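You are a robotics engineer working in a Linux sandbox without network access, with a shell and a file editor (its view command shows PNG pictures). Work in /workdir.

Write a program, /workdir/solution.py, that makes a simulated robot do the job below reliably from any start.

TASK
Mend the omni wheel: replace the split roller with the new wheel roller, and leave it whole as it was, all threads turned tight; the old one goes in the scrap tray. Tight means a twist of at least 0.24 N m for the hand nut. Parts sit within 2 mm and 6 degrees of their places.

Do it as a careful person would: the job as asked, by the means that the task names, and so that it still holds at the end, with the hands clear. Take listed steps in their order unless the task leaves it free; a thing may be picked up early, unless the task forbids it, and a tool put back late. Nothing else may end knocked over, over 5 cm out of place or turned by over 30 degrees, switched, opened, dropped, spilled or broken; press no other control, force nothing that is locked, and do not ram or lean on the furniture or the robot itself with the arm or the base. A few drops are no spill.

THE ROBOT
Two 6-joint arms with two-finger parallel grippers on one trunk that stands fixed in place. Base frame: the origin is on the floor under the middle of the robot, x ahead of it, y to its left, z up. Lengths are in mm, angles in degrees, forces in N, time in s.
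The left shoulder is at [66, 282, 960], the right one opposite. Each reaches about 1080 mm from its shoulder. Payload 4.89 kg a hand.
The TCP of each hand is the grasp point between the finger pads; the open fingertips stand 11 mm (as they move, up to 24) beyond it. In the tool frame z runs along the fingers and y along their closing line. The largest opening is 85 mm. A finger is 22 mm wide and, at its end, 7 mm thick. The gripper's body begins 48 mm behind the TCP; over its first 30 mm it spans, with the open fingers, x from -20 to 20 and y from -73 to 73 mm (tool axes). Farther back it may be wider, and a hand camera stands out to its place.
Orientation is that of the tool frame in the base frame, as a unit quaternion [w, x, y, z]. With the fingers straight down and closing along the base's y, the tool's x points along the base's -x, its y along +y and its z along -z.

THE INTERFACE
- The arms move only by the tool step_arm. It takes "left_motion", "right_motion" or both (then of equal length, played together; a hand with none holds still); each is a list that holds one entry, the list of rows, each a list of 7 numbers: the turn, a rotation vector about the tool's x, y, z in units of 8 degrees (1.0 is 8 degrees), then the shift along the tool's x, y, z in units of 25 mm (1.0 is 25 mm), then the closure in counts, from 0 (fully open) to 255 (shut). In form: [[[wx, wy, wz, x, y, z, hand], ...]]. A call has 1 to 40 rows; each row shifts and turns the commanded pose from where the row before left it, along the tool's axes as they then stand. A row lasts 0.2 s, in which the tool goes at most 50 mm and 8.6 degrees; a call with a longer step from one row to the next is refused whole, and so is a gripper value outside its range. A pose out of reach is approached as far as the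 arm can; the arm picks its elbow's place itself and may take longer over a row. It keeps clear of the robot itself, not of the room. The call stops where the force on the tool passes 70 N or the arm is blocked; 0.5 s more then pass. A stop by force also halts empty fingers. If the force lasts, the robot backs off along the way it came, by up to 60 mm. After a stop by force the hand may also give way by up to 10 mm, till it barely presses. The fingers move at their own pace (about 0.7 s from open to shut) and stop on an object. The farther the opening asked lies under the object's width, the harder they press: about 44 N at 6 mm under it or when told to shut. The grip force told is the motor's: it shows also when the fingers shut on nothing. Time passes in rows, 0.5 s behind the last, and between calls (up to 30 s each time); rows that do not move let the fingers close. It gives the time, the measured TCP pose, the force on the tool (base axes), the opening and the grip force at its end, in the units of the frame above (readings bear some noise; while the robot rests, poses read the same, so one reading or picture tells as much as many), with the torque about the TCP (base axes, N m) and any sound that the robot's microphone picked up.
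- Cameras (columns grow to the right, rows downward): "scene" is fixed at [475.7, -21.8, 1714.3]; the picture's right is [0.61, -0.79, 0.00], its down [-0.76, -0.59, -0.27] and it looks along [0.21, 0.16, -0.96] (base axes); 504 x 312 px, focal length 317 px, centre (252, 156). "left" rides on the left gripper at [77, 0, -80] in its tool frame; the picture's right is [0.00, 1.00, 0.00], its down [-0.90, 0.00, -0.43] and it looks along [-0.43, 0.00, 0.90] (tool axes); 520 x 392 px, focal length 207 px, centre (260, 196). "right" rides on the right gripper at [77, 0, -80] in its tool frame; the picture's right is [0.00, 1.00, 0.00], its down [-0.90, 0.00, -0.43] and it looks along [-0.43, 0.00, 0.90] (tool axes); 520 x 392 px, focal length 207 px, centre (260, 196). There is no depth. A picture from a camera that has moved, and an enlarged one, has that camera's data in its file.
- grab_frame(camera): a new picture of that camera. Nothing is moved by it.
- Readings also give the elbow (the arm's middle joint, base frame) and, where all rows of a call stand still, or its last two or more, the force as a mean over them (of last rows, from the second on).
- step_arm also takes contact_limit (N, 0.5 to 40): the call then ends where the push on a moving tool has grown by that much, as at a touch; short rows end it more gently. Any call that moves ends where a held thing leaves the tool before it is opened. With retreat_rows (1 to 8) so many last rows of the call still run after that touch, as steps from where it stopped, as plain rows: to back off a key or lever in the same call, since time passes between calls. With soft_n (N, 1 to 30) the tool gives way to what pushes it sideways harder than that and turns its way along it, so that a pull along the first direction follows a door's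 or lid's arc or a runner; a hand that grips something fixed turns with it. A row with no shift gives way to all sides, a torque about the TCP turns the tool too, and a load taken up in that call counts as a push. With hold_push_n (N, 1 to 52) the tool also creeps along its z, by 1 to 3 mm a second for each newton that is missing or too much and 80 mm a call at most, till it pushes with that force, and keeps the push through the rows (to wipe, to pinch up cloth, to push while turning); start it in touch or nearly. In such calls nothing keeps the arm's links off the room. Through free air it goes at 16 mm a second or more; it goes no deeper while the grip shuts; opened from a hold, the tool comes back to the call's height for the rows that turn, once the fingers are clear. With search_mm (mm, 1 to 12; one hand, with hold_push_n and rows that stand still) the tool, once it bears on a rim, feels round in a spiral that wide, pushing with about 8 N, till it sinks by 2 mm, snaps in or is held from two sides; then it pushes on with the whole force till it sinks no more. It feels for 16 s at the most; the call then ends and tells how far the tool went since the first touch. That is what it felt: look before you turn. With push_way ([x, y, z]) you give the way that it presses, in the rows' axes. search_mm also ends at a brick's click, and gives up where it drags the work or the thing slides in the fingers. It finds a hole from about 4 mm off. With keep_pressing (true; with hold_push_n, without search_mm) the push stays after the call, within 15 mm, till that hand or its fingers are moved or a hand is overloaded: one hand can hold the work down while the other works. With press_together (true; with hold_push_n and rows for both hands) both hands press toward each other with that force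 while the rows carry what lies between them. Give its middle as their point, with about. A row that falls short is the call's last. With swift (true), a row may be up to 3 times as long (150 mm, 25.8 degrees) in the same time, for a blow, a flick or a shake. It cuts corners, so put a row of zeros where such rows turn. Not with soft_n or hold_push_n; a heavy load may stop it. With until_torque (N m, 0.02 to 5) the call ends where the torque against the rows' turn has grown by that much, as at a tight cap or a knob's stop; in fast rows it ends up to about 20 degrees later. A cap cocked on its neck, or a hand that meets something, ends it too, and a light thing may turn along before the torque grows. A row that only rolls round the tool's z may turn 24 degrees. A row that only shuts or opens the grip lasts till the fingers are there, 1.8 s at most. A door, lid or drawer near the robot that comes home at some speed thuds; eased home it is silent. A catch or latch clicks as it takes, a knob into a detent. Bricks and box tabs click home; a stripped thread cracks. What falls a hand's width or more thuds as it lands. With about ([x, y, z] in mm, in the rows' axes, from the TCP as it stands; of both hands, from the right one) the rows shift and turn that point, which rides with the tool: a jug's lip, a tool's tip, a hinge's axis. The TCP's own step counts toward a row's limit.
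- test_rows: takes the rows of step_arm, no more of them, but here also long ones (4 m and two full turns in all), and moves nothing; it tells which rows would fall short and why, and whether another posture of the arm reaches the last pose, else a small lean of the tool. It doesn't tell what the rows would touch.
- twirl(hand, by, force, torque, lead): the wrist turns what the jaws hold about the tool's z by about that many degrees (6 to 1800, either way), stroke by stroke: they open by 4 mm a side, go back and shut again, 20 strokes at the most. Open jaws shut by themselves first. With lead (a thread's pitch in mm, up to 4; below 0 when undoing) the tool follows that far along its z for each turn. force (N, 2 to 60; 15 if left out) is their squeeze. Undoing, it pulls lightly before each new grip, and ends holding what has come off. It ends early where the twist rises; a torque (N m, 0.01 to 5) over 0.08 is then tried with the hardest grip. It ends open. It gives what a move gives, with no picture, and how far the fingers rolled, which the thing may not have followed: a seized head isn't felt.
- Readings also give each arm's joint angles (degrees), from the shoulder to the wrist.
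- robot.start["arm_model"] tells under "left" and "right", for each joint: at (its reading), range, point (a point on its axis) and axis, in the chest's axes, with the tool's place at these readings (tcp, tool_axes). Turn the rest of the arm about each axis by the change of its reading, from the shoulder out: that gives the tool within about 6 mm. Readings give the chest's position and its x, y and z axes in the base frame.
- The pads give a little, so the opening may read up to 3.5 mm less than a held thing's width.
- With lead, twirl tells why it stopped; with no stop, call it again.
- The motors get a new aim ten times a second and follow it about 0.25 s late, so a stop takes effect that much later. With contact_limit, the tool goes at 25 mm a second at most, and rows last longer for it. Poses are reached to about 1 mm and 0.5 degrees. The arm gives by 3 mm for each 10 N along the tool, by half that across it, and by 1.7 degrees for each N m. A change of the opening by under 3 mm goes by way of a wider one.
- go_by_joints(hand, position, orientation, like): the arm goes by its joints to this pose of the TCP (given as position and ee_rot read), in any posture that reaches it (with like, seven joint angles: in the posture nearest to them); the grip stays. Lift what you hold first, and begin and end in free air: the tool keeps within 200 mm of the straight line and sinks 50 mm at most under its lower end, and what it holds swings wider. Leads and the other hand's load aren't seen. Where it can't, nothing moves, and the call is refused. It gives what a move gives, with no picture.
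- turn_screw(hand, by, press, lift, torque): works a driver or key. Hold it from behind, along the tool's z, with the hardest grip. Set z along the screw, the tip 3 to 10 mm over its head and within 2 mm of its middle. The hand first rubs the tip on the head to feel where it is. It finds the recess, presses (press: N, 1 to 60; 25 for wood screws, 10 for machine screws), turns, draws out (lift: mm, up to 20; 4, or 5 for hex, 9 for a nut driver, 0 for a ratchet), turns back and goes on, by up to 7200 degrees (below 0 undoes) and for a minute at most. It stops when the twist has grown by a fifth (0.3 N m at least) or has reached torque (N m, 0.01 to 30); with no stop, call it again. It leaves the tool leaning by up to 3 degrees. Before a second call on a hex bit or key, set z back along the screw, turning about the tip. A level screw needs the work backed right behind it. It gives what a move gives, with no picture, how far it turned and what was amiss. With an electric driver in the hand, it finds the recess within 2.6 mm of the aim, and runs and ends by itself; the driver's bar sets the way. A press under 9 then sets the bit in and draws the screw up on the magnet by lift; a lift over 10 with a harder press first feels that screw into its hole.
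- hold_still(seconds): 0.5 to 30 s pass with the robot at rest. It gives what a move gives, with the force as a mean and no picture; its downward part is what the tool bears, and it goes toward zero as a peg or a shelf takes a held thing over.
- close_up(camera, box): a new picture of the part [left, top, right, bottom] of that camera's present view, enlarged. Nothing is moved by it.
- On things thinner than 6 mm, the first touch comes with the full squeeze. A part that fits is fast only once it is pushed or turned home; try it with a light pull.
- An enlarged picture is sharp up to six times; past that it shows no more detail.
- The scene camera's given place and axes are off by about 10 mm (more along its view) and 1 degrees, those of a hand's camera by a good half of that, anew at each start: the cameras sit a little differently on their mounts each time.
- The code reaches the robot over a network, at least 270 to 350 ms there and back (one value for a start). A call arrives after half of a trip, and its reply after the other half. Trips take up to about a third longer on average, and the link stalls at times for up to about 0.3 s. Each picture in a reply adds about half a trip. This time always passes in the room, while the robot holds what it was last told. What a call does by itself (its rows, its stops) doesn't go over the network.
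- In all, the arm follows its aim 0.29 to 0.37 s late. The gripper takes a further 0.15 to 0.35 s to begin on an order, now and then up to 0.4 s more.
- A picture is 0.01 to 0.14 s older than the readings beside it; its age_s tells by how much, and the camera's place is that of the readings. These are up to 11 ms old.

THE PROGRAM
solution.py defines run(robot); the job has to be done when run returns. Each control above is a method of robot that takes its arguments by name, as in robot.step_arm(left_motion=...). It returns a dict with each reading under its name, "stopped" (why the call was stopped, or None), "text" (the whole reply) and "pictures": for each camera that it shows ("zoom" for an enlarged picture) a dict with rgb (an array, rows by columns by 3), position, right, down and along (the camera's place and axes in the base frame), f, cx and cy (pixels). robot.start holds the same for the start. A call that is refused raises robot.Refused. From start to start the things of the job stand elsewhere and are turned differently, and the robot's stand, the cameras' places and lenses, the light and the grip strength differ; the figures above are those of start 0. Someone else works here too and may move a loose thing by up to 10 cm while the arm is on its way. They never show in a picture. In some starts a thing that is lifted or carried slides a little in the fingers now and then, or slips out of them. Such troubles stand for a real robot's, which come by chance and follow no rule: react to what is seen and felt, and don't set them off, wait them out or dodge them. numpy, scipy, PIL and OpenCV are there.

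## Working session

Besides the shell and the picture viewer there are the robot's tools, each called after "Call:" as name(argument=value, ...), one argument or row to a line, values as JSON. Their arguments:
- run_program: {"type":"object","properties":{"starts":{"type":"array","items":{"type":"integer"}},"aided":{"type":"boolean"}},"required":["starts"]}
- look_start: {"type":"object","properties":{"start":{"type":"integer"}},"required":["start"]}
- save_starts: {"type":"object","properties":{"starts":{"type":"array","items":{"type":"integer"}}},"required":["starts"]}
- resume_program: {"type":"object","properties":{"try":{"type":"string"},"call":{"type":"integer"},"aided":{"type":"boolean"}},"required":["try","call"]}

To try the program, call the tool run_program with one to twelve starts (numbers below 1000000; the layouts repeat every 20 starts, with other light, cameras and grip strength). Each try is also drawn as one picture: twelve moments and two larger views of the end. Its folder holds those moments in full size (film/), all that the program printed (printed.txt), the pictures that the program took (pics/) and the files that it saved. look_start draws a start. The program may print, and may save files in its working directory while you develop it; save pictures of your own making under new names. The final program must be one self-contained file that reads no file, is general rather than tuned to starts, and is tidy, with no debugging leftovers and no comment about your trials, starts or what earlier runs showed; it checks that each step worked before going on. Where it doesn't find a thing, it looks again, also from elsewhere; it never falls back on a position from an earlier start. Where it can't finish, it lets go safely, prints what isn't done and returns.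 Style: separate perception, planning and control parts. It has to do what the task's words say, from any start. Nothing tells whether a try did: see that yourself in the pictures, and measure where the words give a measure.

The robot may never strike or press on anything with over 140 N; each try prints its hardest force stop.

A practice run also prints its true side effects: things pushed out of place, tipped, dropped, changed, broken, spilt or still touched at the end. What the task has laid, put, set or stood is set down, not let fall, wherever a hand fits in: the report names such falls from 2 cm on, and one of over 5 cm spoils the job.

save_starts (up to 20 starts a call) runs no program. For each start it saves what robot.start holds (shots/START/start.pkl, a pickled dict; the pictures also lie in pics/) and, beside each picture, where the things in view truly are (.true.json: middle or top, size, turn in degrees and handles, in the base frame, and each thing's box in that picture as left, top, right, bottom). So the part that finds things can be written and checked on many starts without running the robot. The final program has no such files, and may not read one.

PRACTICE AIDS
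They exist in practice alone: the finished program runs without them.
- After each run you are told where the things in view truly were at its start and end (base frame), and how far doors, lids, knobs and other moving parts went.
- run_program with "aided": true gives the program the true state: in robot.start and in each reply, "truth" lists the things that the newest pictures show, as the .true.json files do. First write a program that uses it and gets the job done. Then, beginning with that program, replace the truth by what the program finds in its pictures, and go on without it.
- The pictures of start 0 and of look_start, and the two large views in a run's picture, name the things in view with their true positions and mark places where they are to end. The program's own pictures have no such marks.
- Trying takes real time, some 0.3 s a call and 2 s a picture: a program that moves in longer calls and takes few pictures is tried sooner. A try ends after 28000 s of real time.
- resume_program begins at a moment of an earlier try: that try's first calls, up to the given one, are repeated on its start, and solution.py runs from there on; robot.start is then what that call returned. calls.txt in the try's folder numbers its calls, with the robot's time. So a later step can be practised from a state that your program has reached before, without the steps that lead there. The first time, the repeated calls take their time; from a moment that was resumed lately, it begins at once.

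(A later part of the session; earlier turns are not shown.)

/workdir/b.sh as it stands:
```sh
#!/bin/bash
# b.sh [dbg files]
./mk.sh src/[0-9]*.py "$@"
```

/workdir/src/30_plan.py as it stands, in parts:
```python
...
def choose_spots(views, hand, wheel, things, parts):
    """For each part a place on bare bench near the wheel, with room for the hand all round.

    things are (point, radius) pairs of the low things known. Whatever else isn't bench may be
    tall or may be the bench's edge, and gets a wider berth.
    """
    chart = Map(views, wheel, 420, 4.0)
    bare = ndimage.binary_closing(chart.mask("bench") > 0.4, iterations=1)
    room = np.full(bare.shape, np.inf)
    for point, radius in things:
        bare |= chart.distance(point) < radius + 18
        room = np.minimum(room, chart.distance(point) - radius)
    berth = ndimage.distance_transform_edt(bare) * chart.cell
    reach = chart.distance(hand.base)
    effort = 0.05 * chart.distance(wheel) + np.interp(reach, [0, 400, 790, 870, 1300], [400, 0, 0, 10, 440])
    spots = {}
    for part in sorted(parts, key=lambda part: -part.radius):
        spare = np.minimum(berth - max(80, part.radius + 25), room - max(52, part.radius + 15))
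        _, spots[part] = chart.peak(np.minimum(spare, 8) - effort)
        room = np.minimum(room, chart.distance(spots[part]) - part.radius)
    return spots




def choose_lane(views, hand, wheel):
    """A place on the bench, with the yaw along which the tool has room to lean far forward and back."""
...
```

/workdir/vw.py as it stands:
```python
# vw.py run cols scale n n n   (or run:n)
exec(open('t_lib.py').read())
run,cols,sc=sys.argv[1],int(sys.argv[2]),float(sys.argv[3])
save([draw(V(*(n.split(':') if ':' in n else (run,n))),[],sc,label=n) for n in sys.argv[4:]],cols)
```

```bash
cd /workdir && python - <<'EOF'
s=open('src/30_plan.py').read().replace("    return spots\n\n\n\n\ndef","    return spots\n\n\ndef"); open('src/30_plan.py','w').write(s)
EOF
time python t19.py 021 022 025 2>&1 | tail -30; ./b.sh x_dbg.py x_drop3.py
```

```text
789 cases
021_start45 measure_held 49 hand nut: d[-0.48  0.15  0.56] dy0.0 t0.0 0.6s
021_start46 measure_held 46 sprocket: d[ 0.31 -0.23 -0.64] dy0.3 t0.0 0.6s
021_start47 measure_on_shaft 21 hand nut: d[0. 0. 0.] dy29.9 t0.0 0.3s
021_start56 measure_held 36 split roller: d[ 0.48  0.13 -0.72] dy0.0 t0.0 0.5s
022_start72 measure_held 54 hub cap: d[-0.74  0.19  1.04] dy1.7 t0.0 0.3s
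022_start75 measure_held 36 split roller: d[ 0.17 -0.35 -0.51] dy0.0 t0.0 0.3s
022_start78 measure_on_shaft 21 hand nut: d[0. 0. 0.] dy30.0 t0.0 0.2s
022_start79 measure_held 36 split roller: d[-0.54  0.31  0.73] dy0.0 t0.0 0.5s
022_start81 measure_held 17 hub cap: d[-0.81  0.18  1.06] dy5.8 t0.0 0.4s
025_start112 measure_part 44 sprocket: old ('634.18 100.41 770.9 ', '-178.2') new None
025_start114 measure_on_shaft 39 sprocket: old ('720.91  49.33 784.7 ', '171.2') new None
025_start114 measure_on_shaft 40 sprocket: old ('720.8   49.38 784.7 ', '-178.6') new None
025_start114 measure_part 46 sprocket: old ('669.99  67.95 770.7 ', '-178.1') new None
025_start115 measure_held 34 hand nut: d[ 0.38 -0.21 -0.56] dy0.2 t0.0 0.4s
025_start115 measure_on_shaft 39 sprocket: old ('615.29  85.14 784.9 ', '-169.9') new None
025_start115 measure_on_shaft 42 sprocket: old ('615.03  85.38 784.9 ', '176.2') new None
025_start115 measure_on_shaft 45 sprocket: old ('615.18  85.44 784.9 ', '173.8') new None
1661 solution.py
real	2m7.569s
user	4m5.817s
sys	0m1.550s
```

Call:
run_program(
  starts=[100,101,102,103],
  aided=true,
)

```text
start 100: the program ran to its end; ended at 1181 s after 447 calls; force stops 0; side effects: none; picture: runs/031_start100/film.png
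truly, at the start (base frame, mm): wheel roller middle [775.0, -17.0, 764.0], turned 0.0 degrees; wheel roller middle [819.0, 1.0, 764.0], turned 45.0 degrees; wheel roller middle [837.0, 45.0, 764.0], turned 90.0 degrees; wheel roller middle [819.0, 89.0, 764.0], turned 135.0 degrees; wheel roller middle [775.0, 107.0, 764.0], turned 180.0 degrees; wheel roller middle [731.0, 89.0, 764.0], turned -135.0 degrees; wheel roller middle [713.0, 45.0, 764.0], turned -90.0 degrees; wheel roller middle [629.0, 93.0, 757.0], turned -107.0 degrees; wheel cover middle [775.0, 45.0, 776.0], turned -90.0 degrees; drive sprocket middle [775.0, 45.0, 793.0], turned -90.0 degrees; hand nut middle [775.0, 45.0, 808.0], turned -90.0 degrees; hub cap middle [775.0, 45.0, 824.0], turned -90.0 degrees; split roller middle [731.0, 1.0, 764.0], turned -45.0 degrees; omni scrap top [688.0, -124.0, 744.0], turned 63.0 degrees; folded t-shirt middle [778.0, 384.0, 771.0], turned -89.0 degrees; roller cradle middle [630.0, 93.0, 749.0], turned -107.0 degrees
truly, at the end (base frame, mm): wheel roller middle [775.0, -17.0, 764.0], turned 1.0 degrees; wheel roller middle [819.0, 1.0, 764.0], turned 46.0 degrees; wheel roller middle [837.0, 46.0, 764.0], turned 91.0 degrees; wheel roller middle [819.0, 89.0, 764.0], turned 136.0 degrees; wheel roller middle [774.0, 106.0, 764.0], turned -179.0 degrees; wheel roller middle [731.0, 88.0, 764.0], turned -134.0 degrees; wheel roller middle [713.0, 44.0, 764.0], turned -89.0 degrees; wheel roller middle [629.0, 93.0, 757.0], turned -107.0 degrees; wheel cover middle [775.0, 44.0, 776.0], turned -89.0 degrees; drive sprocket middle [642.0, 259.0, 748.0], turned 125.0 degrees; hand nut middle [655.0, 5.0, 747.0], turned 49.0 degrees; hub cap middle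 [805.0, 76.0, 776.0], turned -17.0 degrees; split roller middle [732.0, 1.0, 764.0], turned -44.0 degrees; omni scrap top [688.0, -124.0, 744.0], turned 63.0 degrees; roller cradle middle [630.0, 93.0, 749.0], turned -107.0 degrees; wheel hub middle [775.0, 45.0, 789.0], turned -89.0 degrees
done: survey
the hub cap is not in the fingers; looking for it
LAND hub cap r 45 tilt 42 z [761.0, 793.0] call 133
dropped; looking for it
FAILED hub cap the hub cap is nowhere to be seen call 163
done: hub cap
LAND hand nut r 113 tilt 0 z [740.0, 754.0] call 290
dropped; looking for it
LAND hand nut r 1 tilt 0 z [811.0, 825.0] call 326
dropped; looking for it
OK hand nut 0
done: hand nut
LAND sprocket r 126 tilt 180 z [740.0, 756.0] call 385
dropped; looking for it
FAILED sprocket the left arm can't reach [ 663.  278. 1101.] call 444
stopped because the left arm can't reach [ 675.  162. 1151.]
not done: sprocket
while withdrawing: the left arm can't reach [ 420.  400. 1095.]
sim time 1181.1 calls 447 looks 93

start 101: the program ran to its end; ended at 1878 s after 661 calls; force stops 0; side effects: none; picture: runs/031_start101/film.png
truly, at the start (base frame, mm): wheel roller middle [642.0, -30.0, 764.0], turned -45.0 degrees; wheel roller middle [686.0, -48.0, 764.0], turned 0.0 degrees; wheel roller middle [730.0, -30.0, 764.0], turned 45.0 degrees; wheel roller middle [748.0, 14.0, 764.0], turned 90.0 degrees; wheel roller middle [730.0, 58.0, 764.0], turned 135.0 degrees; wheel roller middle [686.0, 76.0, 764.0], turned 180.0 degrees; wheel roller middle [642.0, 58.0, 764.0], turned -135.0 degrees; wheel roller middle [827.0, 3.0, 757.0], turned -120.0 degrees; wheel cover middle [686.0, 14.0, 776.0], turned -135.0 degrees; drive sprocket middle [686.0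, 14.0, 793.0], turned -135.0 degrees; hand nut middle [686.0, 14.0, 808.0], turned -135.0 degrees; hub cap middle [686.0, 14.0, 824.0], turned -135.0 degrees; split roller middle [624.0, 14.0, 764.0], turned -90.0 degrees; omni scrap top [595.0, -122.0, 744.0], turned -169.0 degrees; scrap tray middle [595.0, -122.0, 753.0], turned -169.0 degrees; wheel hub middle [686.0, 14.0, 789.0], turned -135.0 degrees
truly, at the end (base frame, mm): wheel roller middle [644.0, -31.0, 764.0], turned -43.0 degrees; wheel roller middle [688.0, -48.0, 764.0], turned 2.0 degrees; wheel roller middle [731.0, -29.0, 764.0], turned 47.0 degrees; wheel roller middle [748.0, 16.0, 764.0], turned 92.0 degrees; wheel roller middle [729.0, 60.0, 764.0], turned 137.0 degrees; wheel roller middle [684.0, 76.0, 764.0], turned -178.0 degrees; wheel roller middle [641.0, 57.0, 764.0], turned -133.0 degrees; wheel roller middle [827.0, 3.0, 757.0], turned -120.0 degrees; wheel cover middle [686.0, 14.0, 776.0], turned -133.0 degrees; drive sprocket middle [605.0, 30.0, 767.0], turned -87.0 degrees; hand nut middle [524.0, -1.0, 747.0], turned -151.0 degrees; hub cap middle [754.0, 59.0, 747.0], turned -40.0 degrees; split roller middle [624.0, 12.0, 764.0], turned -88.0 degrees; omni scrap top [595.0, -122.0, 744.0], turned -169.0 degrees
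done: survey
LAND hub cap r 81 tilt 180 z [740.0, 755.0] call 59
dropped; looking for it
something is in the way of the hub cap; looking for it
something is in the way of the hub cap; looking for it
something is in the way of the hub cap; looking for it
something is in the way of the hub cap; looking for it
FAILED hub cap the hub cap keeps getting away call 189
done: hub cap
LAND hand nut r 159 tilt 180 z [740.0, 754.0] call 259
dropped; looking for it
FAILED hand nut the hand nut is nowhere to be seen call 289
done: hand nut
LAND sprocket r 130 tilt 177 z [739.0, 759.0] call 320
dropped; looking for it
the sprocket doesn't lie so that it can be taken; looking for it
LAND sprocket r 83 tilt 68 z [734.0, 800.0] call 542
dropped; looking for it
the sprocket doesn't lie so that it can be taken; looking for it
the sprocket doesn't lie so that it can be taken; looking for it
FAILED sprocket the sprocket keeps getting away call 658
done: sprocket
sim time 1877.7 calls 661 looks 231

start 102: the program ran to its end; ended at 1531 s after 582 calls; force stops 0; side effects: omni sprocket is still touched; picture: runs/031_start102/film.png
truly, at the start (base frame, mm): wheel roller middle [536.0, 6.0, 764.0], turned -45.0 degrees; wheel roller middle [580.0, -13.0, 764.0], turned 0.0 degrees; wheel roller middle [624.0, 6.0, 764.0], turned 45.0 degrees; wheel roller middle [642.0, 49.0, 764.0], turned 90.0 degrees; wheel roller middle [624.0, 93.0, 764.0], turned 135.0 degrees; wheel roller middle [580.0, 111.0, 764.0], turned 180.0 degrees; wheel roller middle [536.0, 93.0, 764.0], turned -135.0 degrees; wheel roller middle [622.0, 220.0, 757.0], turned -170.0 degrees; wheel cover middle [580.0, 49.0, 776.0], turned -135.0 degrees; drive sprocket middle [580.0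, 49.0, 793.0], turned -135.0 degrees; hand nut middle [580.0, 49.0, 808.0], turned -135.0 degrees; hub cap middle [580.0, 49.0, 824.0], turned -135.0 degrees; split roller middle [518.0, 49.0, 764.0], turned -90.0 degrees; omni scrap top [491.0, -120.0, 744.0], turned -149.0 degrees; scrap tray middle [491.0, -120.0, 753.0], turned -149.0 degrees; roller cradle middle [622.0, 219.0, 749.0], turned -170.0 degrees
truly, at the end (base frame, mm): wheel roller middle [537.0, 4.0, 764.0], turned -43.0 degrees; wheel roller middle [582.0, -12.0, 764.0], turned 2.0 degrees; wheel roller middle [625.0, 7.0, 764.0], turned 47.0 degrees; wheel roller middle [642.0, 51.0, 764.0], turned 92.0 degrees; wheel roller middle [622.0, 94.0, 764.0], turned 137.0 degrees; wheel roller middle [578.0, 112.0, 764.0], turned -178.0 degrees; wheel roller middle [535.0, 92.0, 764.0], turned -133.0 degrees; wheel roller middle [622.0, 220.0, 757.0], turned -170.0 degrees; wheel cover middle [580.0, 50.0, 776.0], turned -133.0 degrees; drive sprocket middle [423.0, 401.0, 1083.0], turned 105.0 degrees; hand nut middle [363.0, 24.0, 747.0], turned -49.0 degrees; hub cap middle [537.0, 169.0, 747.0], turned 43.0 degrees; split roller middle [518.0, 48.0, 764.0], turned -88.0 degrees; omni scrap top [491.0, -120.0, 744.0], turned -149.0 degrees; roller cradle middle [622.0, 219.0, 749.0], turned -170.0 degrees
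done: survey
LAND hub cap r 102 tilt 90 z [736.0, 766.0] call 56
dropped; looking for it
LAND hub cap r 110 tilt 90 z [737.0, 766.0] call 119
dropped; looking for it
OK hub cap 0
done: hub cap
LAND hand nut r 139 tilt 76 z [732.0, 785.0] call 280
dropped; looking for it
LAND hand nut r 219 tilt 180 z [740.0, 754.0] call 350
dropped; looking for it
FAILED hand nut the hand nut is nowhere to be seen call 386
done: hand nut
LAND sprocket r 38 tilt 14 z [772.0, 805.0] call 407
dropped; looking for it
LAND sprocket r 162 tilt 180 z [740.0, 756.0] call 519
dropped; looking for it
the fingers didn't close on the sprocket; looking for it
FAILED sprocket the sprocket is nowhere to be seen call 579
done: sprocket
sim time 1530.6 calls 582 looks 153

start 103: the program ran to its end; ended at 2724 s after 946 calls; force stops 0; side effects: none; picture: runs/031_start103/film.png
truly, at the start (base frame, mm): wheel roller middle [536.0, 6.0, 764.0], turned -45.0 degrees; wheel roller middle [580.0, -13.0, 764.0], turned 0.0 degrees; wheel roller middle [624.0, 6.0, 764.0], turned 45.0 degrees; wheel roller middle [642.0, 49.0, 764.0], turned 90.0 degrees; wheel roller middle [624.0, 93.0, 764.0], turned 135.0 degrees; wheel roller middle [580.0, 111.0, 764.0], turned 180.0 degrees; wheel roller middle [536.0, 93.0, 764.0], turned -135.0 degrees; wheel roller middle [734.0, 131.0, 757.0], turned -124.0 degrees; wheel cover middle [580.0, 49.0, 776.0], turned -135.0 degrees; drive sprocket middle [580.0, 49.0, 793.0], turned -135.0 degrees; hand nut middle [580.0, 49.0, 808.0], turned -135.0 degrees; hub cap middle [580.0, 49.0, 824.0], turned -135.0 degrees; split roller middle [518.0, 49.0, 764.0], turned -90.0 degrees; omni scrap top [385.0, -25.0, 744.0], turned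 -137.0 degrees; wheel leaflet middle [859.0, -195.0, 873.0], turned -132.0 degrees; wheel hub middle [580.0, 49.0, 789.0], turned -135.0 degrees
truly, at the end (base frame, mm): wheel roller middle [538.0, 4.0, 764.0], turned -43.0 degrees; wheel roller middle [582.0, -12.0, 764.0], turned 2.0 degrees; wheel roller middle [625.0, 7.0, 764.0], turned 47.0 degrees; wheel roller middle [642.0, 52.0, 764.0], turned 92.0 degrees; wheel roller middle [623.0, 95.0, 764.0], turned 137.0 degrees; wheel roller middle [578.0, 112.0, 764.0], turned -178.0 degrees; wheel roller middle [534.0, 92.0, 764.0], turned -133.0 degrees; wheel roller middle [734.0, 131.0, 757.0], turned -124.0 degrees; wheel cover middle [580.0, 49.0, 776.0], turned -133.0 degrees; drive sprocket middle [627.0, -113.0, 748.0], turned 69.0 degrees; hand nut middle [672.0, 277.0, 747.0], turned -111.0 degrees; hub cap middle [552.0, 178.0, 747.0], turned 1.0 degrees; split roller middle [518.0, 48.0, 764.0], turned -88.0 degrees; omni scrap top [385.0, -25.0, 744.0], turned -137.0 degrees
done: survey
LAND hub cap r 105 tilt 180 z [740.0, 755.0] call 78
dropped; looking for it
LAND hub cap r 144 tilt 180 z [740.0, 755.0] call 222
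dropped; looking for it
OK hub cap 0
done: hub cap
LAND hand nut r 129 tilt 90 z [733.0, 783.0] call 409
dropped; looking for it
LAND hand nut r 245 tilt 0 z [740.0, 754.0] call 526
dropped; looking for it
something is in the way of the hand nut; looking for it
something is in the way of the hand nut; looking for it
something is in the way of the hand nut; looking for it
FAILED hand nut the hand nut keeps getting away call 605
done: hand nut
the sprocket sticks to the wheel; looking for it
LAND sprocket r 161 tilt 180 z [740.0, 756.0] call 683
dropped; looking for it
LAND sprocket r 98 tilt 180 z [740.0, 756.0] call 775
dropped; looking for it
the sprocket doesn't lie so that it can be taken; looking for it
the sprocket is not in the fingers; looking for it
FAILED sprocket the sprocket keeps getting away call 943
done: sprocket
sim time 2724.2 calls 946 looks 254
```

```bash
cd /workdir; python lg.py 031_start100 133 163 0 | cut -c1-220; echo; python lg.py 031_start100 385 447 1 | cut -c1-200
```

```text
133 350.8 DROP hub cap {'name': 'hub cap', 'centre': [807.0, 76.0, 777.0], 'size': [22.0, 22.0, 15.0], 'yaw': -10.0, 'tilt': 42, 'foot_top_z': [761.0, 793.0]}
134 355.9 !! set_down Mishap dropped
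134 355.9 > recover hub cap
135 357.4 > let_wheel_go
135 357.4 > find_in_wheel hub cap
137 360.8 @ view 31 [775.13 44.77 772. ] 88 TRUE wheel cover [775.0, 45.0, 776.0] y-90.0 t0
137 360.8 < measure_on_shaft view31 hub cap <[775.35 44.9 816.5 ] y-135.1 t0.0> => None
139 365.1 @ view 32 [775.35 44.9 772. ] 88 TRUE wheel cover [775.0, 45.0, 776.0] y-90.0 t0
139 365.1 < measure_on_shaft view32 hub cap <[775.37 44.72 816.5 ] y-135.2 t0.0> => None
139 365.1 > find_fallen hub cap
139 365.1 > find_again hub cap
139 365.1 > search hub cap [882.01 213.23 740. ]
163 432.9 !! search Failure the hub cap is nowhere to be seen
163 432.9 !! find_again Failure the hub cap is nowhere to be seen
163 432.9 !! find_fallen Failure the hub cap is nowhere to be seen
163 432.9 !! recover Failure the hub cap is nowhere to be seen
163 432.9 !! shift Failure the hub cap is nowhere to be seen
163 432.9 !! lay_aside Failure the hub cap is nowhere to be seen

385 1001.0 @ view 76
385 1001.0 DROP sprocket {'name': 'drive sprocket', 'centre': [751.0, 168.0, 748.0], 'size': [54.0, 54.0, 16.0], 'yaw': 124.0, 'tilt': 180, 'foot_top_z': [740.0, 756.0]}
386 1005.9 . l17 g130 p=[834.4 161.2 803.9] y-9.2 F=[-0.6 -0.3 -0.4] Tz=0.02 w=41.5
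386 1005.9 !! set_down Mishap dropped
386 1005.9 > recover sprocket
387 1007.4 . l2 g130 p=[834.4 161.2 804.1] y-9.2 F=[-0.1 0.5 0.2] Tz=0.0 w=41.5
387 1007.4 > let_wheel_go
387 1007.4 > find_in_wheel sprocket
388 1010.6 . l11 g130 p=[772.5 44.9 875.5] y-18.1 F=[-0.5 -0.9 -0.1] Tz=-0.01 w=41.5
389 1010.6 @ view 77 [774.83 44.62 772. ] 88 TRUE wheel cover [775.0, 45.0, 776.0] y-88.0 t0
389 1010.6 < measure_on_shaft view77 sprocket <[775.08 44.61 785. ] y-133.0 t0.0> => None
390 1015.2 . l13 g130 p=[774.8 43.8 880.2] y71.7 F=[ 0.2 0.4 -0.3] Tz=0.0 w=41.5
391 1015.2 @ view 78 [775.08 44.61 772. ] 88 TRUE wheel cover [775.0, 45.0, 776.0] y-88.0 t0
391 1015.2 < measure_on_shaft view78 sprocket <[774.97 44.65 785. ] y-133.0 t0.0> => None
391 1015.2 > find_fallen sprocket
391 1015.2 > find_again sprocket
391 1015.2 > views_round [774.97 44.65 782. ] 240 125
392 1019.2 . l10 g130 p=[780.3 18.4 918.8] y-258.2 F=[ 0.2 -1. -0.1] Tz=0.02 w=41.5
393 1019.2 @ view 79 [774.97 44.65 782. ] 125 TRUE wheel cover [775.0, 45.0, 776.0] y-88.0 t0
394 1025.0 . l21 g130 p=[749.2 52.8 918.7] y-17.9 F=[-0.5 0.7 0. ] Tz=-0.02 w=41.5
395 1025.0 @ view 80 [774.97 44.65 782. ] 125 TRUE wheel cover [775.0, 45.0, 776.0] y-88.0 t0
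396 1030.7 . l21 g130 p=[794.8 61.7 918.3] y-138.4 F=[-1.1 0.5 0.3] Tz=-0.03 w=41.5
397 1030.7 @ view 81 [774.97 44.65 782. ] 125 TRUE wheel cover [775.0, 45.0, 776.0] y-88.0 t0
397 1030.7 < views_round => (view79, view80, view81)
397 1030.7 < match_part (view79, view80, view81) sprocket <[774.97 44.65 767. ] y-78.9 t0.0> 70.65 1.50 () => (0.20, <[753.82 7. 767. ] y-78.9 t0.0>)
397 1030.7 < match_part (view79, view80, view81) sprocket <[774.97 44.65 771. ] y-78.9 t0.0> 70.65 1.50 () => (0.20, <[753.82 7. 771. ] y-78.9 t0.0>)
397 1030.7 < match_part (view79, view80, view81) sprocket <[774.97 44.65 775. ] y-78.9 t0.0> 70.65 1.50 () => (0.19, <[753.82 8.5 775. ] y-78.9 t0.0>)
397 1030.7 < match_part (view79, view80, view81) sprocket <[774.97 44.65 779. ] y-78.9 t0.0> 70.65 1.50 () => (0.19, <[752.32 10. 779. ] y-78.9 t0.0>)
397 1030.7 < match_part (view79, view80, view81) sprocket <[774.97 44.65 783. ] y-78.9 t0.0> 70.65 1.50 () => (0.19, <[752.32 11.5 783. ] y-78.9 t0.0>)
397 1030.7 < match_part (view79, view80, view81) sprocket <[774.97 44.65 787. ] y-78.9 t0.0> 70.65 1.50 () => (0.18, <[752.32 11.5 787. ] y-78.9 t0.0>)
397 1030.7 < match_part (view79, view80, view81) sprocket <[774.97 44.65 791. ] y-78.9 t0.0> 70.65 1.50 () => (0.18, <[750.82 13. 791. ] y-78.9 t0.0>)
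397 1030.7 < spot_on_top (view79, view80, view81) sprocket <[774.97 44.65 767. ] y-133.0 t0.0> -78.89 => None
397 1030.7 > search sprocket [834.45 160.96 740. ]
398 1035.5 . l15 g130 p=[ 839.9 225.4 1099.4] y-99.2 F=[-0.2 0.1 -0.6] Tz=-0.01 w=41.5
399 1035.5 @ view 82
400 1042.7 . l28 g130 p=[ 814.7 100.6 1101.8] y81.0 F=[ 0.2 -0.1 -0.2] Tz=-0.02 w=41.5
401 1042.7 @ view 83
401 1042.7 < match_part (view82, view83) sprocket <[834.45 160.96 740. ] y-78.9 t0.0> 330 2.50 => (0.41, <[749.45 170.96 740. ] y-78.9 t0.0>)
401 1042.7 < search => <[749.45 170.96 740. ] y-78.9 t0.0>
401 1042.7 < find_again => <[749.45 170.96 740. ] y-78.9 t0.0>
401 1042.7 > views_round [749.45 170.96 750. ] 215 78.00
402 1047.4 . l15 g130 p=[755.4 157.2 862.6] y-249.4 F=[ 0.4 -0.4 0.1] Tz=-0.01 w=41.5
403 1047.4 @ view 84 [749.45 170.96 750. ] 78.00 TRUE drive sprocket [751.0, 168.0, 748.0] y124.0 t180
404 1053.2 . l21 g130 p=[733.7 172.8 865.1] y-9.5 F=[ 1.4 -0.1 -0.1] Tz=0.0 w=41.5
405 1053.2 @ view 85 [749.45 170.96 750. ] 78.00 TRUE drive sprocket [751.0, 168.0, 748.0] y124.0 t180
406 1059.0 . l21 g130 p=[760.4 181.2 864.7] y-129.1 F=[-0.2 0.2 -0.2] Tz=-0.04 w=41.5
407 1059.0 @ view 86 [749.45 170.96 750. ] 78.00 TRUE drive sprocket [751.0, 168.0, 748.0] y124.0 t180
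407 1059.0 < views_round => (view84, view85, view86)
407 1059.0 < match_part (view84, view85, view86) sprocket <[749.45 170.96 728. ] y-78.9 t0.0> 25 1.50 () => (0.49, <[754.45 171.46 728. ] y-78.9 t0.0>)
407 1059.0 < match_part (view84, view85, view86) sprocket <[749.45 170.96 732. ] y-78.9 t0.0> 25 1.50 () => (0.55, <[754.45 171.46 732. ] y-78.9 t0.0>)
407 1059.0 < match_part (view84, view85, view86) sprocket <[749.45 170.96 736. ] y-78.9 t0.0> 25 1.50 () => (0.59, <[755.95 169.96 736. ] y-78.9 t0.0>)
407 1059.0 < match_part (view84, view85, view86) sprocket <[749.45 170.96 740. ] y-78.9 t0.0> 25 1.50 () => (0.62, <[754.45 169.96 740. ] y-78.9 t0.0>)
407 1059.0 < match_part (view84, view85, view86) sprocket <[749.45 170.96 744. ] y-78.9 t0.0> 25 1.50 () => (0.64, <[752.95 169.96 744. ] y-78.9 t0.0>)
407 1059.0 < match_part (view84, view85, view86) sprocket <[749.45 170.96 748. ] y-78.9 t0.0> 25 1.50 () => (0.65, <[752.95 168.46 748. ] y-78.9 t0.0>)
407 1059.0 < match_part (view84, view85, view86) sprocket <[749.45 170.96 752. ] y-78.9 t0.0> 25 1.50 () => (0.62, <[752.95 168.46 752. ] y-78.9 t0.0>)
407 1059.0 < match_part (view84, view85, view86) sprocket <[749.45 170.96 756. ] y-78.9 t0.0> 25 1.50 () => (0.58, <[752.95 166.96 756. ] y-78.9 t0.0>)
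407 1059.0 < match_part (view84, view85, view86) sprocket <[749.45 170.96 760. ] y-78.9 t0.0> 25 1.50 () => (0.54, <[752.95 166.96 760. ] y-78.9 t0.0>)
407 1059.0 < match_part (view84, view85, view86) sprocket <[749.45 170.96 764. ] y-78.9 t0.0> 25 1.50 () => (0.49, <[751.45 165.46 764. ] y-78.9 t0.0>)
407 1059.0 < other_way_up (view84, view85, view86) sprocket <[751.3 168.3 751.82] y-79.1 t0.5> 740.00 => True
407 1059.0 < measure_fallen (view84, view85, view86) sprocket <[749.45 170.96 740. ] y-78.9 t0.0> 740.00 => <[751.32 168.32 755.82] y-79.1 t0.5>
407 1059.0 < find_fallen => <[751.32 168.32 755.82] y-79.1 t0.5>
407 1059.0 > set_upright sprocket
408 1066.5 . l14 g130 p=[ 793.6 106.1 1100.8] y-108.4 F=[ 0. -0.2 -0.1] Tz=0.0 w=41.5
409 1066.5 @ view 87
410 1073.7 . l28 g130 p=[ 753.4 -15.6 1099.7] y71.6 F=[0. 0.4 0.1] Tz=0.0 w=41.5
411 1073.7 @ view 88
411 1073.7 < choose_lane (view87, view88) [774.97 44.65 740. ] => <[654.97 214.65 740. ] y-68.2 t0.0>
411 1073.7 < plan_roll sprocket <[751.32 168.32 755.82] y-79.1 t0.5> <[654.97 214.65 740. ] y-68.2 t0.0> => (sprocket, <[751.31 168.31 769.22] y111.8 t0.0>, <[654.97 214.65 755.4 ] y111.8 t0.0>)
411 1073.7 > close_on sprocket <[751.31 168.31 769.22] y111.8 t0.0>
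412 1081.8 . l30 g52 p=[750.5 170.1 810.8] y-68.1 F=[ 0.3 -0.1 -0.3] Tz=-0.01 w=67.6
413 1084.6 . l9 g52 {'contact_limit': 5} p=[752.9 166.2 771. ] y-68.1 F=[ 0. -0.4 -0.2] Tz=-0.02 w=67.6
417 1090.7 . l1 g255 p=[751.7 168.5 768.9] y-68.1 F=[ 0.1 -0.5 -0.1] Tz=0.0 w=52.5
418 1093.3 . l8 g255 {push6} p=[751.6 168.4 788.1] y-68.1 F=[-0.2 0.3 -0.9] Tz=0.0 w=52.5
419 1096.6 . l11 g255 p=[655.1 214.6 810.6] y-68.1 F=[-0.1 -0.4 0.1] Tz=0.03 w=52.5
420 1105.6 . l40 g255 {push3} p=[655.6 214.6 768.7] y-68.1 F=[ 0.7 -0.7 4.2] Tz=0.03 w=52.5
420 1105.6 < lower => 13.30
421 1107.5 . l4 g255 {push1} p=[655.6 214.6 768.8] y-68.1 F=[ 0.1 -0.9 0.2] Tz=0.05 w=52.5
422 1109.1 . l1 g52 p=[655.9 214.5 768. ] y-68.7 F=[0.7 0.2 0.3] Tz=0.0 w=68.1
423 1111.0 . l4 g52 p=[656.2 214.6 824.5] y-68.7 F=[ 1. 0.1 -0.1] Tz=-0.01 w=68.1
423 1111.0 > find_fallen sprocket
423 1111.0 > find_again sprocket
423 1111.0 > search sprocket [654.97 214.65 740. ]
424 1115.2 . l16 g52 p=[ 659.9 278.1 1098.3] y-96.5 F=[ 0.3 0. -0.4] Tz=0.0 w=68.1
425 1115.2 @ view 89
426 1122.4 . l28 g52 p=[ 647.6 150.5 1101.6] y83.0 F=[ 0.5 0.2 -0.2] Tz=-0.02 w=68.1
427 1122.4 @ view 90
427 1122.4 < match_part (view89, view90) sprocket <[654.97 214.65 740. ] y-68.2 t0.0> 330 2.50 => (0.39, <[657.47 217.15 740. ] y-68.2 t0.0>)
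427 1122.4 < search => <[657.47 217.15 740. ] y-68.2 t0.0>
427 1122.4 < find_again => <[657.47 217.15 740. ] y-68.2 t0.0>
427 1122.4 > views_round [657.47 217.15 750. ] 215 78.00
428 1127.0 . l15 g52 p=[665.3 203.2 862.9] y-246.7 F=[ 0.9 0. -0.5] Tz=-0.03 w=68.1
429 1127.0 @ view 91 [657.47 217.15 750. ] 78.00 TRUE drive sprocket [656.0, 214.0, 748.0] y124.0 t180
430 1132.8 . l21 g52 p=[641.6 218.6 865.4] y-6.5 F=[1. 0.9 0.3] Tz=-0.02 w=68.1
431 1132.8 @ view 92 [657.47 217.15 750. ] 78.00 TRUE drive sprocket [656.0, 214.0, 748.0] y124.0 t180
432 1138.5 . l21 g52 p=[665.5 229.7 864.3] y-126.6 F=[-0.1 0.5 0. ] Tz=0.03 w=68.1
433 1138.5 @ view 93 [657.47 217.15 750. ] 78.00 TRUE drive sprocket [656.0, 214.0, 748.0] y124.0 t180
433 1138.5 < views_round => (view91, view92, view93)
433 1138.5 < match_part (view91, view92, view93) sprocket <[657.47 217.15 728. ] y-68.2 t0.0> 25 1.50 () => (0.50, <[662.47 214.65 728. ] y-68.2 t0.0>)
433 1138.5 < match_part (view91, view92, view93) sprocket <[657.47 217.15 732. ] y-68.2 t0.0> 25 1.50 () => (0.55, <[659.47 217.65 732. ] y-68.2 t0.0>)
433 1138.5 < match_part (view91, view92, view93) sprocket <[657.47 217.15 736. ] y-68.2 t0.0> 25 1.50 () => (0.59, <[657.97 217.65 736. ] y-68.2 t0.0>)
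433 1138.5 < match_part (view91, view92, view93) sprocket <[657.47 217.15 740. ] y-68.2 t0.0> 25 1.50 () => (0.62, <[657.97 216.15 740. ] y-68.2 t0.0>)
433 1138.5 < match_part (view91, view92, view93) sprocket <[657.47 217.15 744. ] y-68.2 t0.0> 25 1.50 () => (0.62, <[657.97 216.15 744. ] y-68.2 t0.0>)
433 1138.5 < match_part (view91, view92, view93) sprocket <[657.47 217.15 748. ] y-68.2 t0.0> 25 1.50 () => (0.62, <[657.97 214.65 748. ] y-68.2 t0.0>)
433 1138.5 < match_part (view91, view92, view93) sprocket <[657.47 217.15 752. ] y-68.2 t0.0> 25 1.50 () => (0.59, <[657.97 214.65 752. ] y-68.2 t0.0>)
433 1138.5 < match_part (view91, view92, view93) sprocket <[657.47 217.15 756. ] y-68.2 t0.0> 25 1.50 () => (0.56, <[657.97 214.65 756. ] y-68.2 t0.0>)
433 1138.5 < match_part (view91, view92, view93) sprocket <[657.47 217.15 760. ] y-68.2 t0.0> 25 1.50 () => (0.53, <[656.47 214.65 760. ] y-68.2 t0.0>)
433 1138.5 < match_part (view91, view92, view93) sprocket <[657.47 217.15 764. ] y-68.2 t0.0> 25 1.50 () => (0.49, <[654.97 213.15 764. ] y-68.2 t0.0>)
433 1138.5 < other_way_up (view91, view92, view93) sprocket <[655.97 214.46 751.96] y-56.3 t0.6> 740.00 => True
433 1138.5 < measure_fallen (view91, view92, view93) sprocket <[657.47 217.15 740. ] y-68.2 t0.0> 740.00 => <[656. 214.49 755.96] y-56.3 t0.6>
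433 1138.5 < find_fallen => <[656. 214.49 755.96] y-56.3 t0.6>
433 1138.5 < plan_roll sprocket <[656. 214.49 755.96] y-56.3 t0.6> <[654.97 214.65 740. ] y-68.2 t0.0> => (sprocket, <[654.08 219.24 771.13] y111.8 t40.0>, <[661.62 198.02 740.51] y111.8 t65.0>)
433 1138.5 > close_on sprocket <[654.08 219.24 771.13] y111.8 t40.0>
434 1145.5 . l16 g52 p=[654.3 219.2 813.2] y-68.0 F=[0.4 0.6 0. ] Tz=0.02 w=68.1
435 1148.3 . l9 g52 {'contact_limit': 5} p=[656. 220. 771.7] y-68.0 F=[ 0.3 -0.3 0.3] Tz=-0.02 w=68.1
437 1151.9 . l1 g255 p=[653.9 218.9 771.3] y-68.5 F=[-0.4 0.5 -0.3] Tz=0.02 w=52.2
438 1154.5 . l8 g255 {push6} p=[654.2 218.9 786.6] y-68.5 F=[-0.3 -0.1 -0.6] Tz=0.01 w=52.2
439 1159.8 . l21 g255 p=[660. 198.2 796.4] y-68.3 F=[ 1. -0.5 0. ] Tz=0.02 w=52.2
440 1168.8 . l40 g255 {push3} p=[661.8 198.4 772. ] y-68.4 F=[ 0.3 -0.7 2.1] Tz=0.0 w=52.1
440 1168.8 < lower => 31.49
441 1170.7 . l4 g255 {push1} p=[661.9 198.2 771.5] y-68.4 F=[-0.3 0.1 -0.4] Tz=0.01 w=52.1
442 1172.5 . l1 g52 p=[661.7 198.3 771.9] y-68.3 F=[-0.1 0.1 1.3] Tz=0.01 w=68.1
443 1174.3 . l4 g52 p=[674.4 163.9 802.5] y-68.3 F=[ 0.1 -0.4 -0.1] Tz=-0.01 w=68.1
443 1174.3 > find_fallen sprocket
443 1174.3 > find_again sprocket
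443 1174.3 > search sprocket [654.97 214.65 740. ]
444 1176.8 . l21 g52 p=[ 674.9 162.3 1051. ] y-68.4 F=[ 0.2 -0.4 0. ] Tz=-0.01 w=68.1 left hand out of reach, approached as far as the arm can: row 7 (row 7: joint 3 at its end (1 is at the shoulder);
444 1176.8 !! overlook Failure the left arm can't reach [ 663. 278. 1101.]
444 1176.8 !! search Failure the left arm can't reach [ 663. 278. 1101.]
444 1176.8 !! find_again Failure the left arm can't reach [ 663. 278. 1101.]
444 1176.8 !! find_fallen Failure the left arm can't reach [ 663. 278. 1101.]
444 1176.8 !! set_upright Failure the left arm can't reach [ 663. 278. 1101.]
444 1176.8 !! take Failure the left arm can't reach [ 663. 278. 1101.]
444 1176.8 !! shift Failure the left arm can't reach [ 663. 278. 1101.]
444 1176.8 !! lay_aside Failure the left arm can't reach [ 663. 278. 1101.]
445 1178.6 . l2 g130 p=[ 674.7 162.5 1050.9] y-68.3 F=[0.5 0. 0. ] Tz=-0.01 w=42.0
446 1179.9 . l5 g130 p=[ 673.7 163.5 1056.1] y-68.4 F=[-0.7 0.4 0. ] Tz=0.03 w=42.0 left hand out of reach, approached as far as the arm can: row 1 (row 1: joint 3 at its end (1 is at the shoulder); s
446 1179.9 > withdraw
446 1179.9 > let_wheel_go
447 1181.1 . l16 g130 p=[ 672.5 164.4 1065.2] y-68.9 F=[ 0.1 -0.3 -1. ] Tz=0.0 w=42.0 left hand out of reach, approached as far as the arm can: row 1 (row 1: joint 3 at its end (1 is at the shoulder);
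```

```bash
cd /workdir && f() { python lg.py $1 $2 $3 0 | grep -v -e '> views_round' -e '< views_round' -e 'let_wheel_go' -e '> find_' -e '< find_' -e measure_on_shaft -e 'TRUE wheel' -e '^[0-9]* [0-9.]* !! \(find\|recover\|shift\|take\|lay\)' | cut -c1-${4:-210}; }; f 031_start101 59 100; echo; f 031_start101 259 289; echo;  f 031_start103 526 560
```

```text
59 144.7 DROP hub cap {'name': 'hub cap', 'centre': [754.0, 59.0, 747.0], 'size': [22.0, 22.0, 15.0], 'yaw': -40.0, 'tilt': 180, 'foot_top_z': [740.0, 755.0]}
60 149.8 !! set_down Mishap dropped
60 149.8 > recover hub cap
71 174.0 < spot_on_top (view20, view21, view22) hub cap <[686.04 14.23 767. ] y-180.0 t0.0> -82.30 => None
71 174.0 > search hub cap [811.1 92.65 740. ]
75 186.3 < search => <[753.1 57.15 740. ] y-82.3 t0.0>
77 191.0 @ view 25 [753.1 57.15 750. ] 61.00 TRUE hub cap [754.0, 59.0, 747.0] y-40.0 t180
79 196.8 @ view 26 [753.1 57.15 750. ] 61.00 TRUE hub cap [754.0, 59.0, 747.0] y-40.0 t180
81 202.5 @ view 27 [753.1 57.15 750. ] 61.00 TRUE hub cap [754.0, 59.0, 747.0] y-40.0 t180
81 202.5 < other_way_up (view25, view26, view27) hub cap <[754.35 59.12 742.5 ] y-79.9 t2.5> 740.00 => True
81 202.5 < measure_fallen (view25, view26, view27) hub cap <[753.1 57.15 740. ] y-82.3 t0.0> 740.00 => <[754.81 59.52 756.49] y-79.9 t2.5>
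81 202.5 > set_upright hub cap
85 218.0 < choose_lane (view28, view29) [686.04 14.23 740. ] => <[521.04 9.23 740. ] y52.3 t0.0>
85 218.0 < plan_roll hub cap <[754.81 59.52 756.49] y-79.9 t2.5> <[521.04 9.23 740. ] y52.3 t0.0> => (hub cap, <[754.58 59.32 769. ] y-127.7 t0.0>, <[521.04 9.23 759.5 ] y-127.7 t0.0>)
85 218.0 > close_on hub cap <[754.58 59.32 769. ] y-127.7 t0.0>
87 224.9 . l9 g154 {'contact_limit': 5} p=[756.2 58.7 795.8] y52.0 F=[0.1 1. 1.7] Tz=0.01 w=34.0 STOP stopped in row 6 (left hand): the force on the tool changed by as much as was asked; the commande
87 224.9 !! close_on Mishap something is in the way of the hub cap
87 224.9 !! set_upright Mishap something is in the way of the hub cap
87 224.9 > recover hub cap
98 251.2 < spot_on_top (view32, view33, view34) hub cap <[686.09 14.06 767. ] y179.7 t0.0> -79.91 => None
98 251.2 > search hub cap [754.81 59.52 740. ]

259 687.9 DROP hand nut {'name': 'hand nut', 'centre': [527.0, 0.0, 747.0], 'size': [36.0, 36.0, 14.0], 'yaw': -148.0, 'tilt': 180, 'foot_top_z': [740.0, 754.0]}
260 692.8 !! set_down Mishap dropped
260 692.8 > recover hand nut
265 702.2 > search hand nut [492. -38.41 740. ]
289 770.9 !! search Failure the hand nut is nowhere to be seen

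526 1526.1 DROP hand nut {'name': 'hand nut', 'centre': [672.0, 277.0, 747.0], 'size': [36.0, 36.0, 14.0], 'yaw': -111.0, 'tilt': 0, 'foot_top_z': [740.0, 754.0]}
527 1531.1 !! set_down Mishap dropped
527 1531.1 > recover hand nut
538 1555.4 < spot_on_top (view121, view122, view123) hand nut <[579.88 49.45 766.9 ] y-178.7 t0.0> -26.91 => None
538 1555.4 > search hand nut [632.25 169.93 739.9 ]
542 1567.6 < search => <[672.4 275.08 739.9 ] y-26.9 t0.0>
544 1572.7 @ view 126 [672.4 275.08 749.9 ] 67.85 TRUE hand nut [672.0, 277.0, 747.0] y-111.0 t0
546 1578.5 @ view 127 [672.4 275.08 749.9 ] 67.85 TRUE hand nut [672.0, 277.0, 747.0] y-111.0 t0
548 1584.2 @ view 128 [672.4 275.08 749.9 ] 67.85 TRUE hand nut [672.0, 277.0, 747.0] y-111.0 t0
548 1584.2 < other_way_up (view126, view127, view128) hand nut <[671.71 276.49 757.66] y-20.4 t0.6> 739.90 => True
548 1584.2 < measure_fallen (view126, view127, view128) hand nut <[672.4 275.08 739.9 ] y-26.9 t0.0> 739.90 => <[671.78 276.66 739.66] y-20.4 t0.6>
548 1584.2 > locate hand nut
550 1595.3 @ view 129 [671.78 276.66 739.66] 45.85 TRUE hand nut [672.0, 277.0, 747.0] y-111.0 t0
550 1595.3 < measure_part view129 hand nut <[671.78 276.66 739.66] y-20.4 t0.6> 22 => <[672.13 277.01 739.66] y-20.5 t0.0>
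550 1595.3 > close_on hand nut <[672.13 277.01 766.16] y174.5 t0.0>
552 1599.1 . l9 g112 {'contact_limit': 5} p=[672.2 277.5 801.9] y-5.5 F=[ 0.8 -0.2 0.6] Tz=-0.02 w=48.2 STOP stopped in row 4 (left hand): the force on the tool changed by as much as was asked; the com
552 1599.1 !! close_on Mishap something is in the way of the hand nut
552 1599.1 !! grasp Mishap something is in the way of the hand nut
552 1599.1 > recover hand nut
557 1608.6 > search hand nut [672.13 277.01 739.9 ]
```

```bash
cd /workdir && grep -n "@ view" runs/031_start101/log.txt | awk '$2>=265 && $2<=275' | cut -c1-100; grep "match_part" runs/031_start101/log.txt | awk '$1>=265 && $1<=289' | sed 's/.*=>//' ; grep "@ view" runs/031_start100/log.txt | awk '$1>=139 && $1<=145' | cut -c1-80;  python vw.py 031_start101 3 1 26 031_start103:129 031_start103:127 031_start100:31 031_start100:32 031_start100:92
```

```text
714: 265  702.2           @ view 81 [685.96  14.13 772.  ] 88 TRUE wheel cover [686.0, 14.0, 776.0] 
724: 267  707.5               @ view 82 
726: 269  714.7               @ view 83 
732: 271  718.5               @ view 84 
734: 273  725.8               @ view 85 
740: 275  729.7               @ view 86 
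 (0.27, <[524.65  -3.26 740.  ] y-49.4 t0.0>) [0.1s]
 (0.00, <[983.53 -18.11 740.  ] y-49.4 t0.0>) [0.2s]
 (0.20, <[526.03  -3.11 740.  ] y-49.4 t0.0>) [0.2s]
 (0.07, <[536.03  -8.11 740.  ] y-49.4 t0.0>) [0.2s]
 (0.06, <[521.03 -13.11 740.  ] y-49.4 t0.0>) [0.1s]
 (0.01, <[538.53 -20.61 740.  ] y-49.4 t0.0>) [0.1s]
 139  365.1           @ view 32 [775.35  44.9  772.  ] 88 TRUE wheel cover [775.
 141  369.9               @ view 33 
 143  377.1               @ view 34 
 145  381.0               @ view 35 
```

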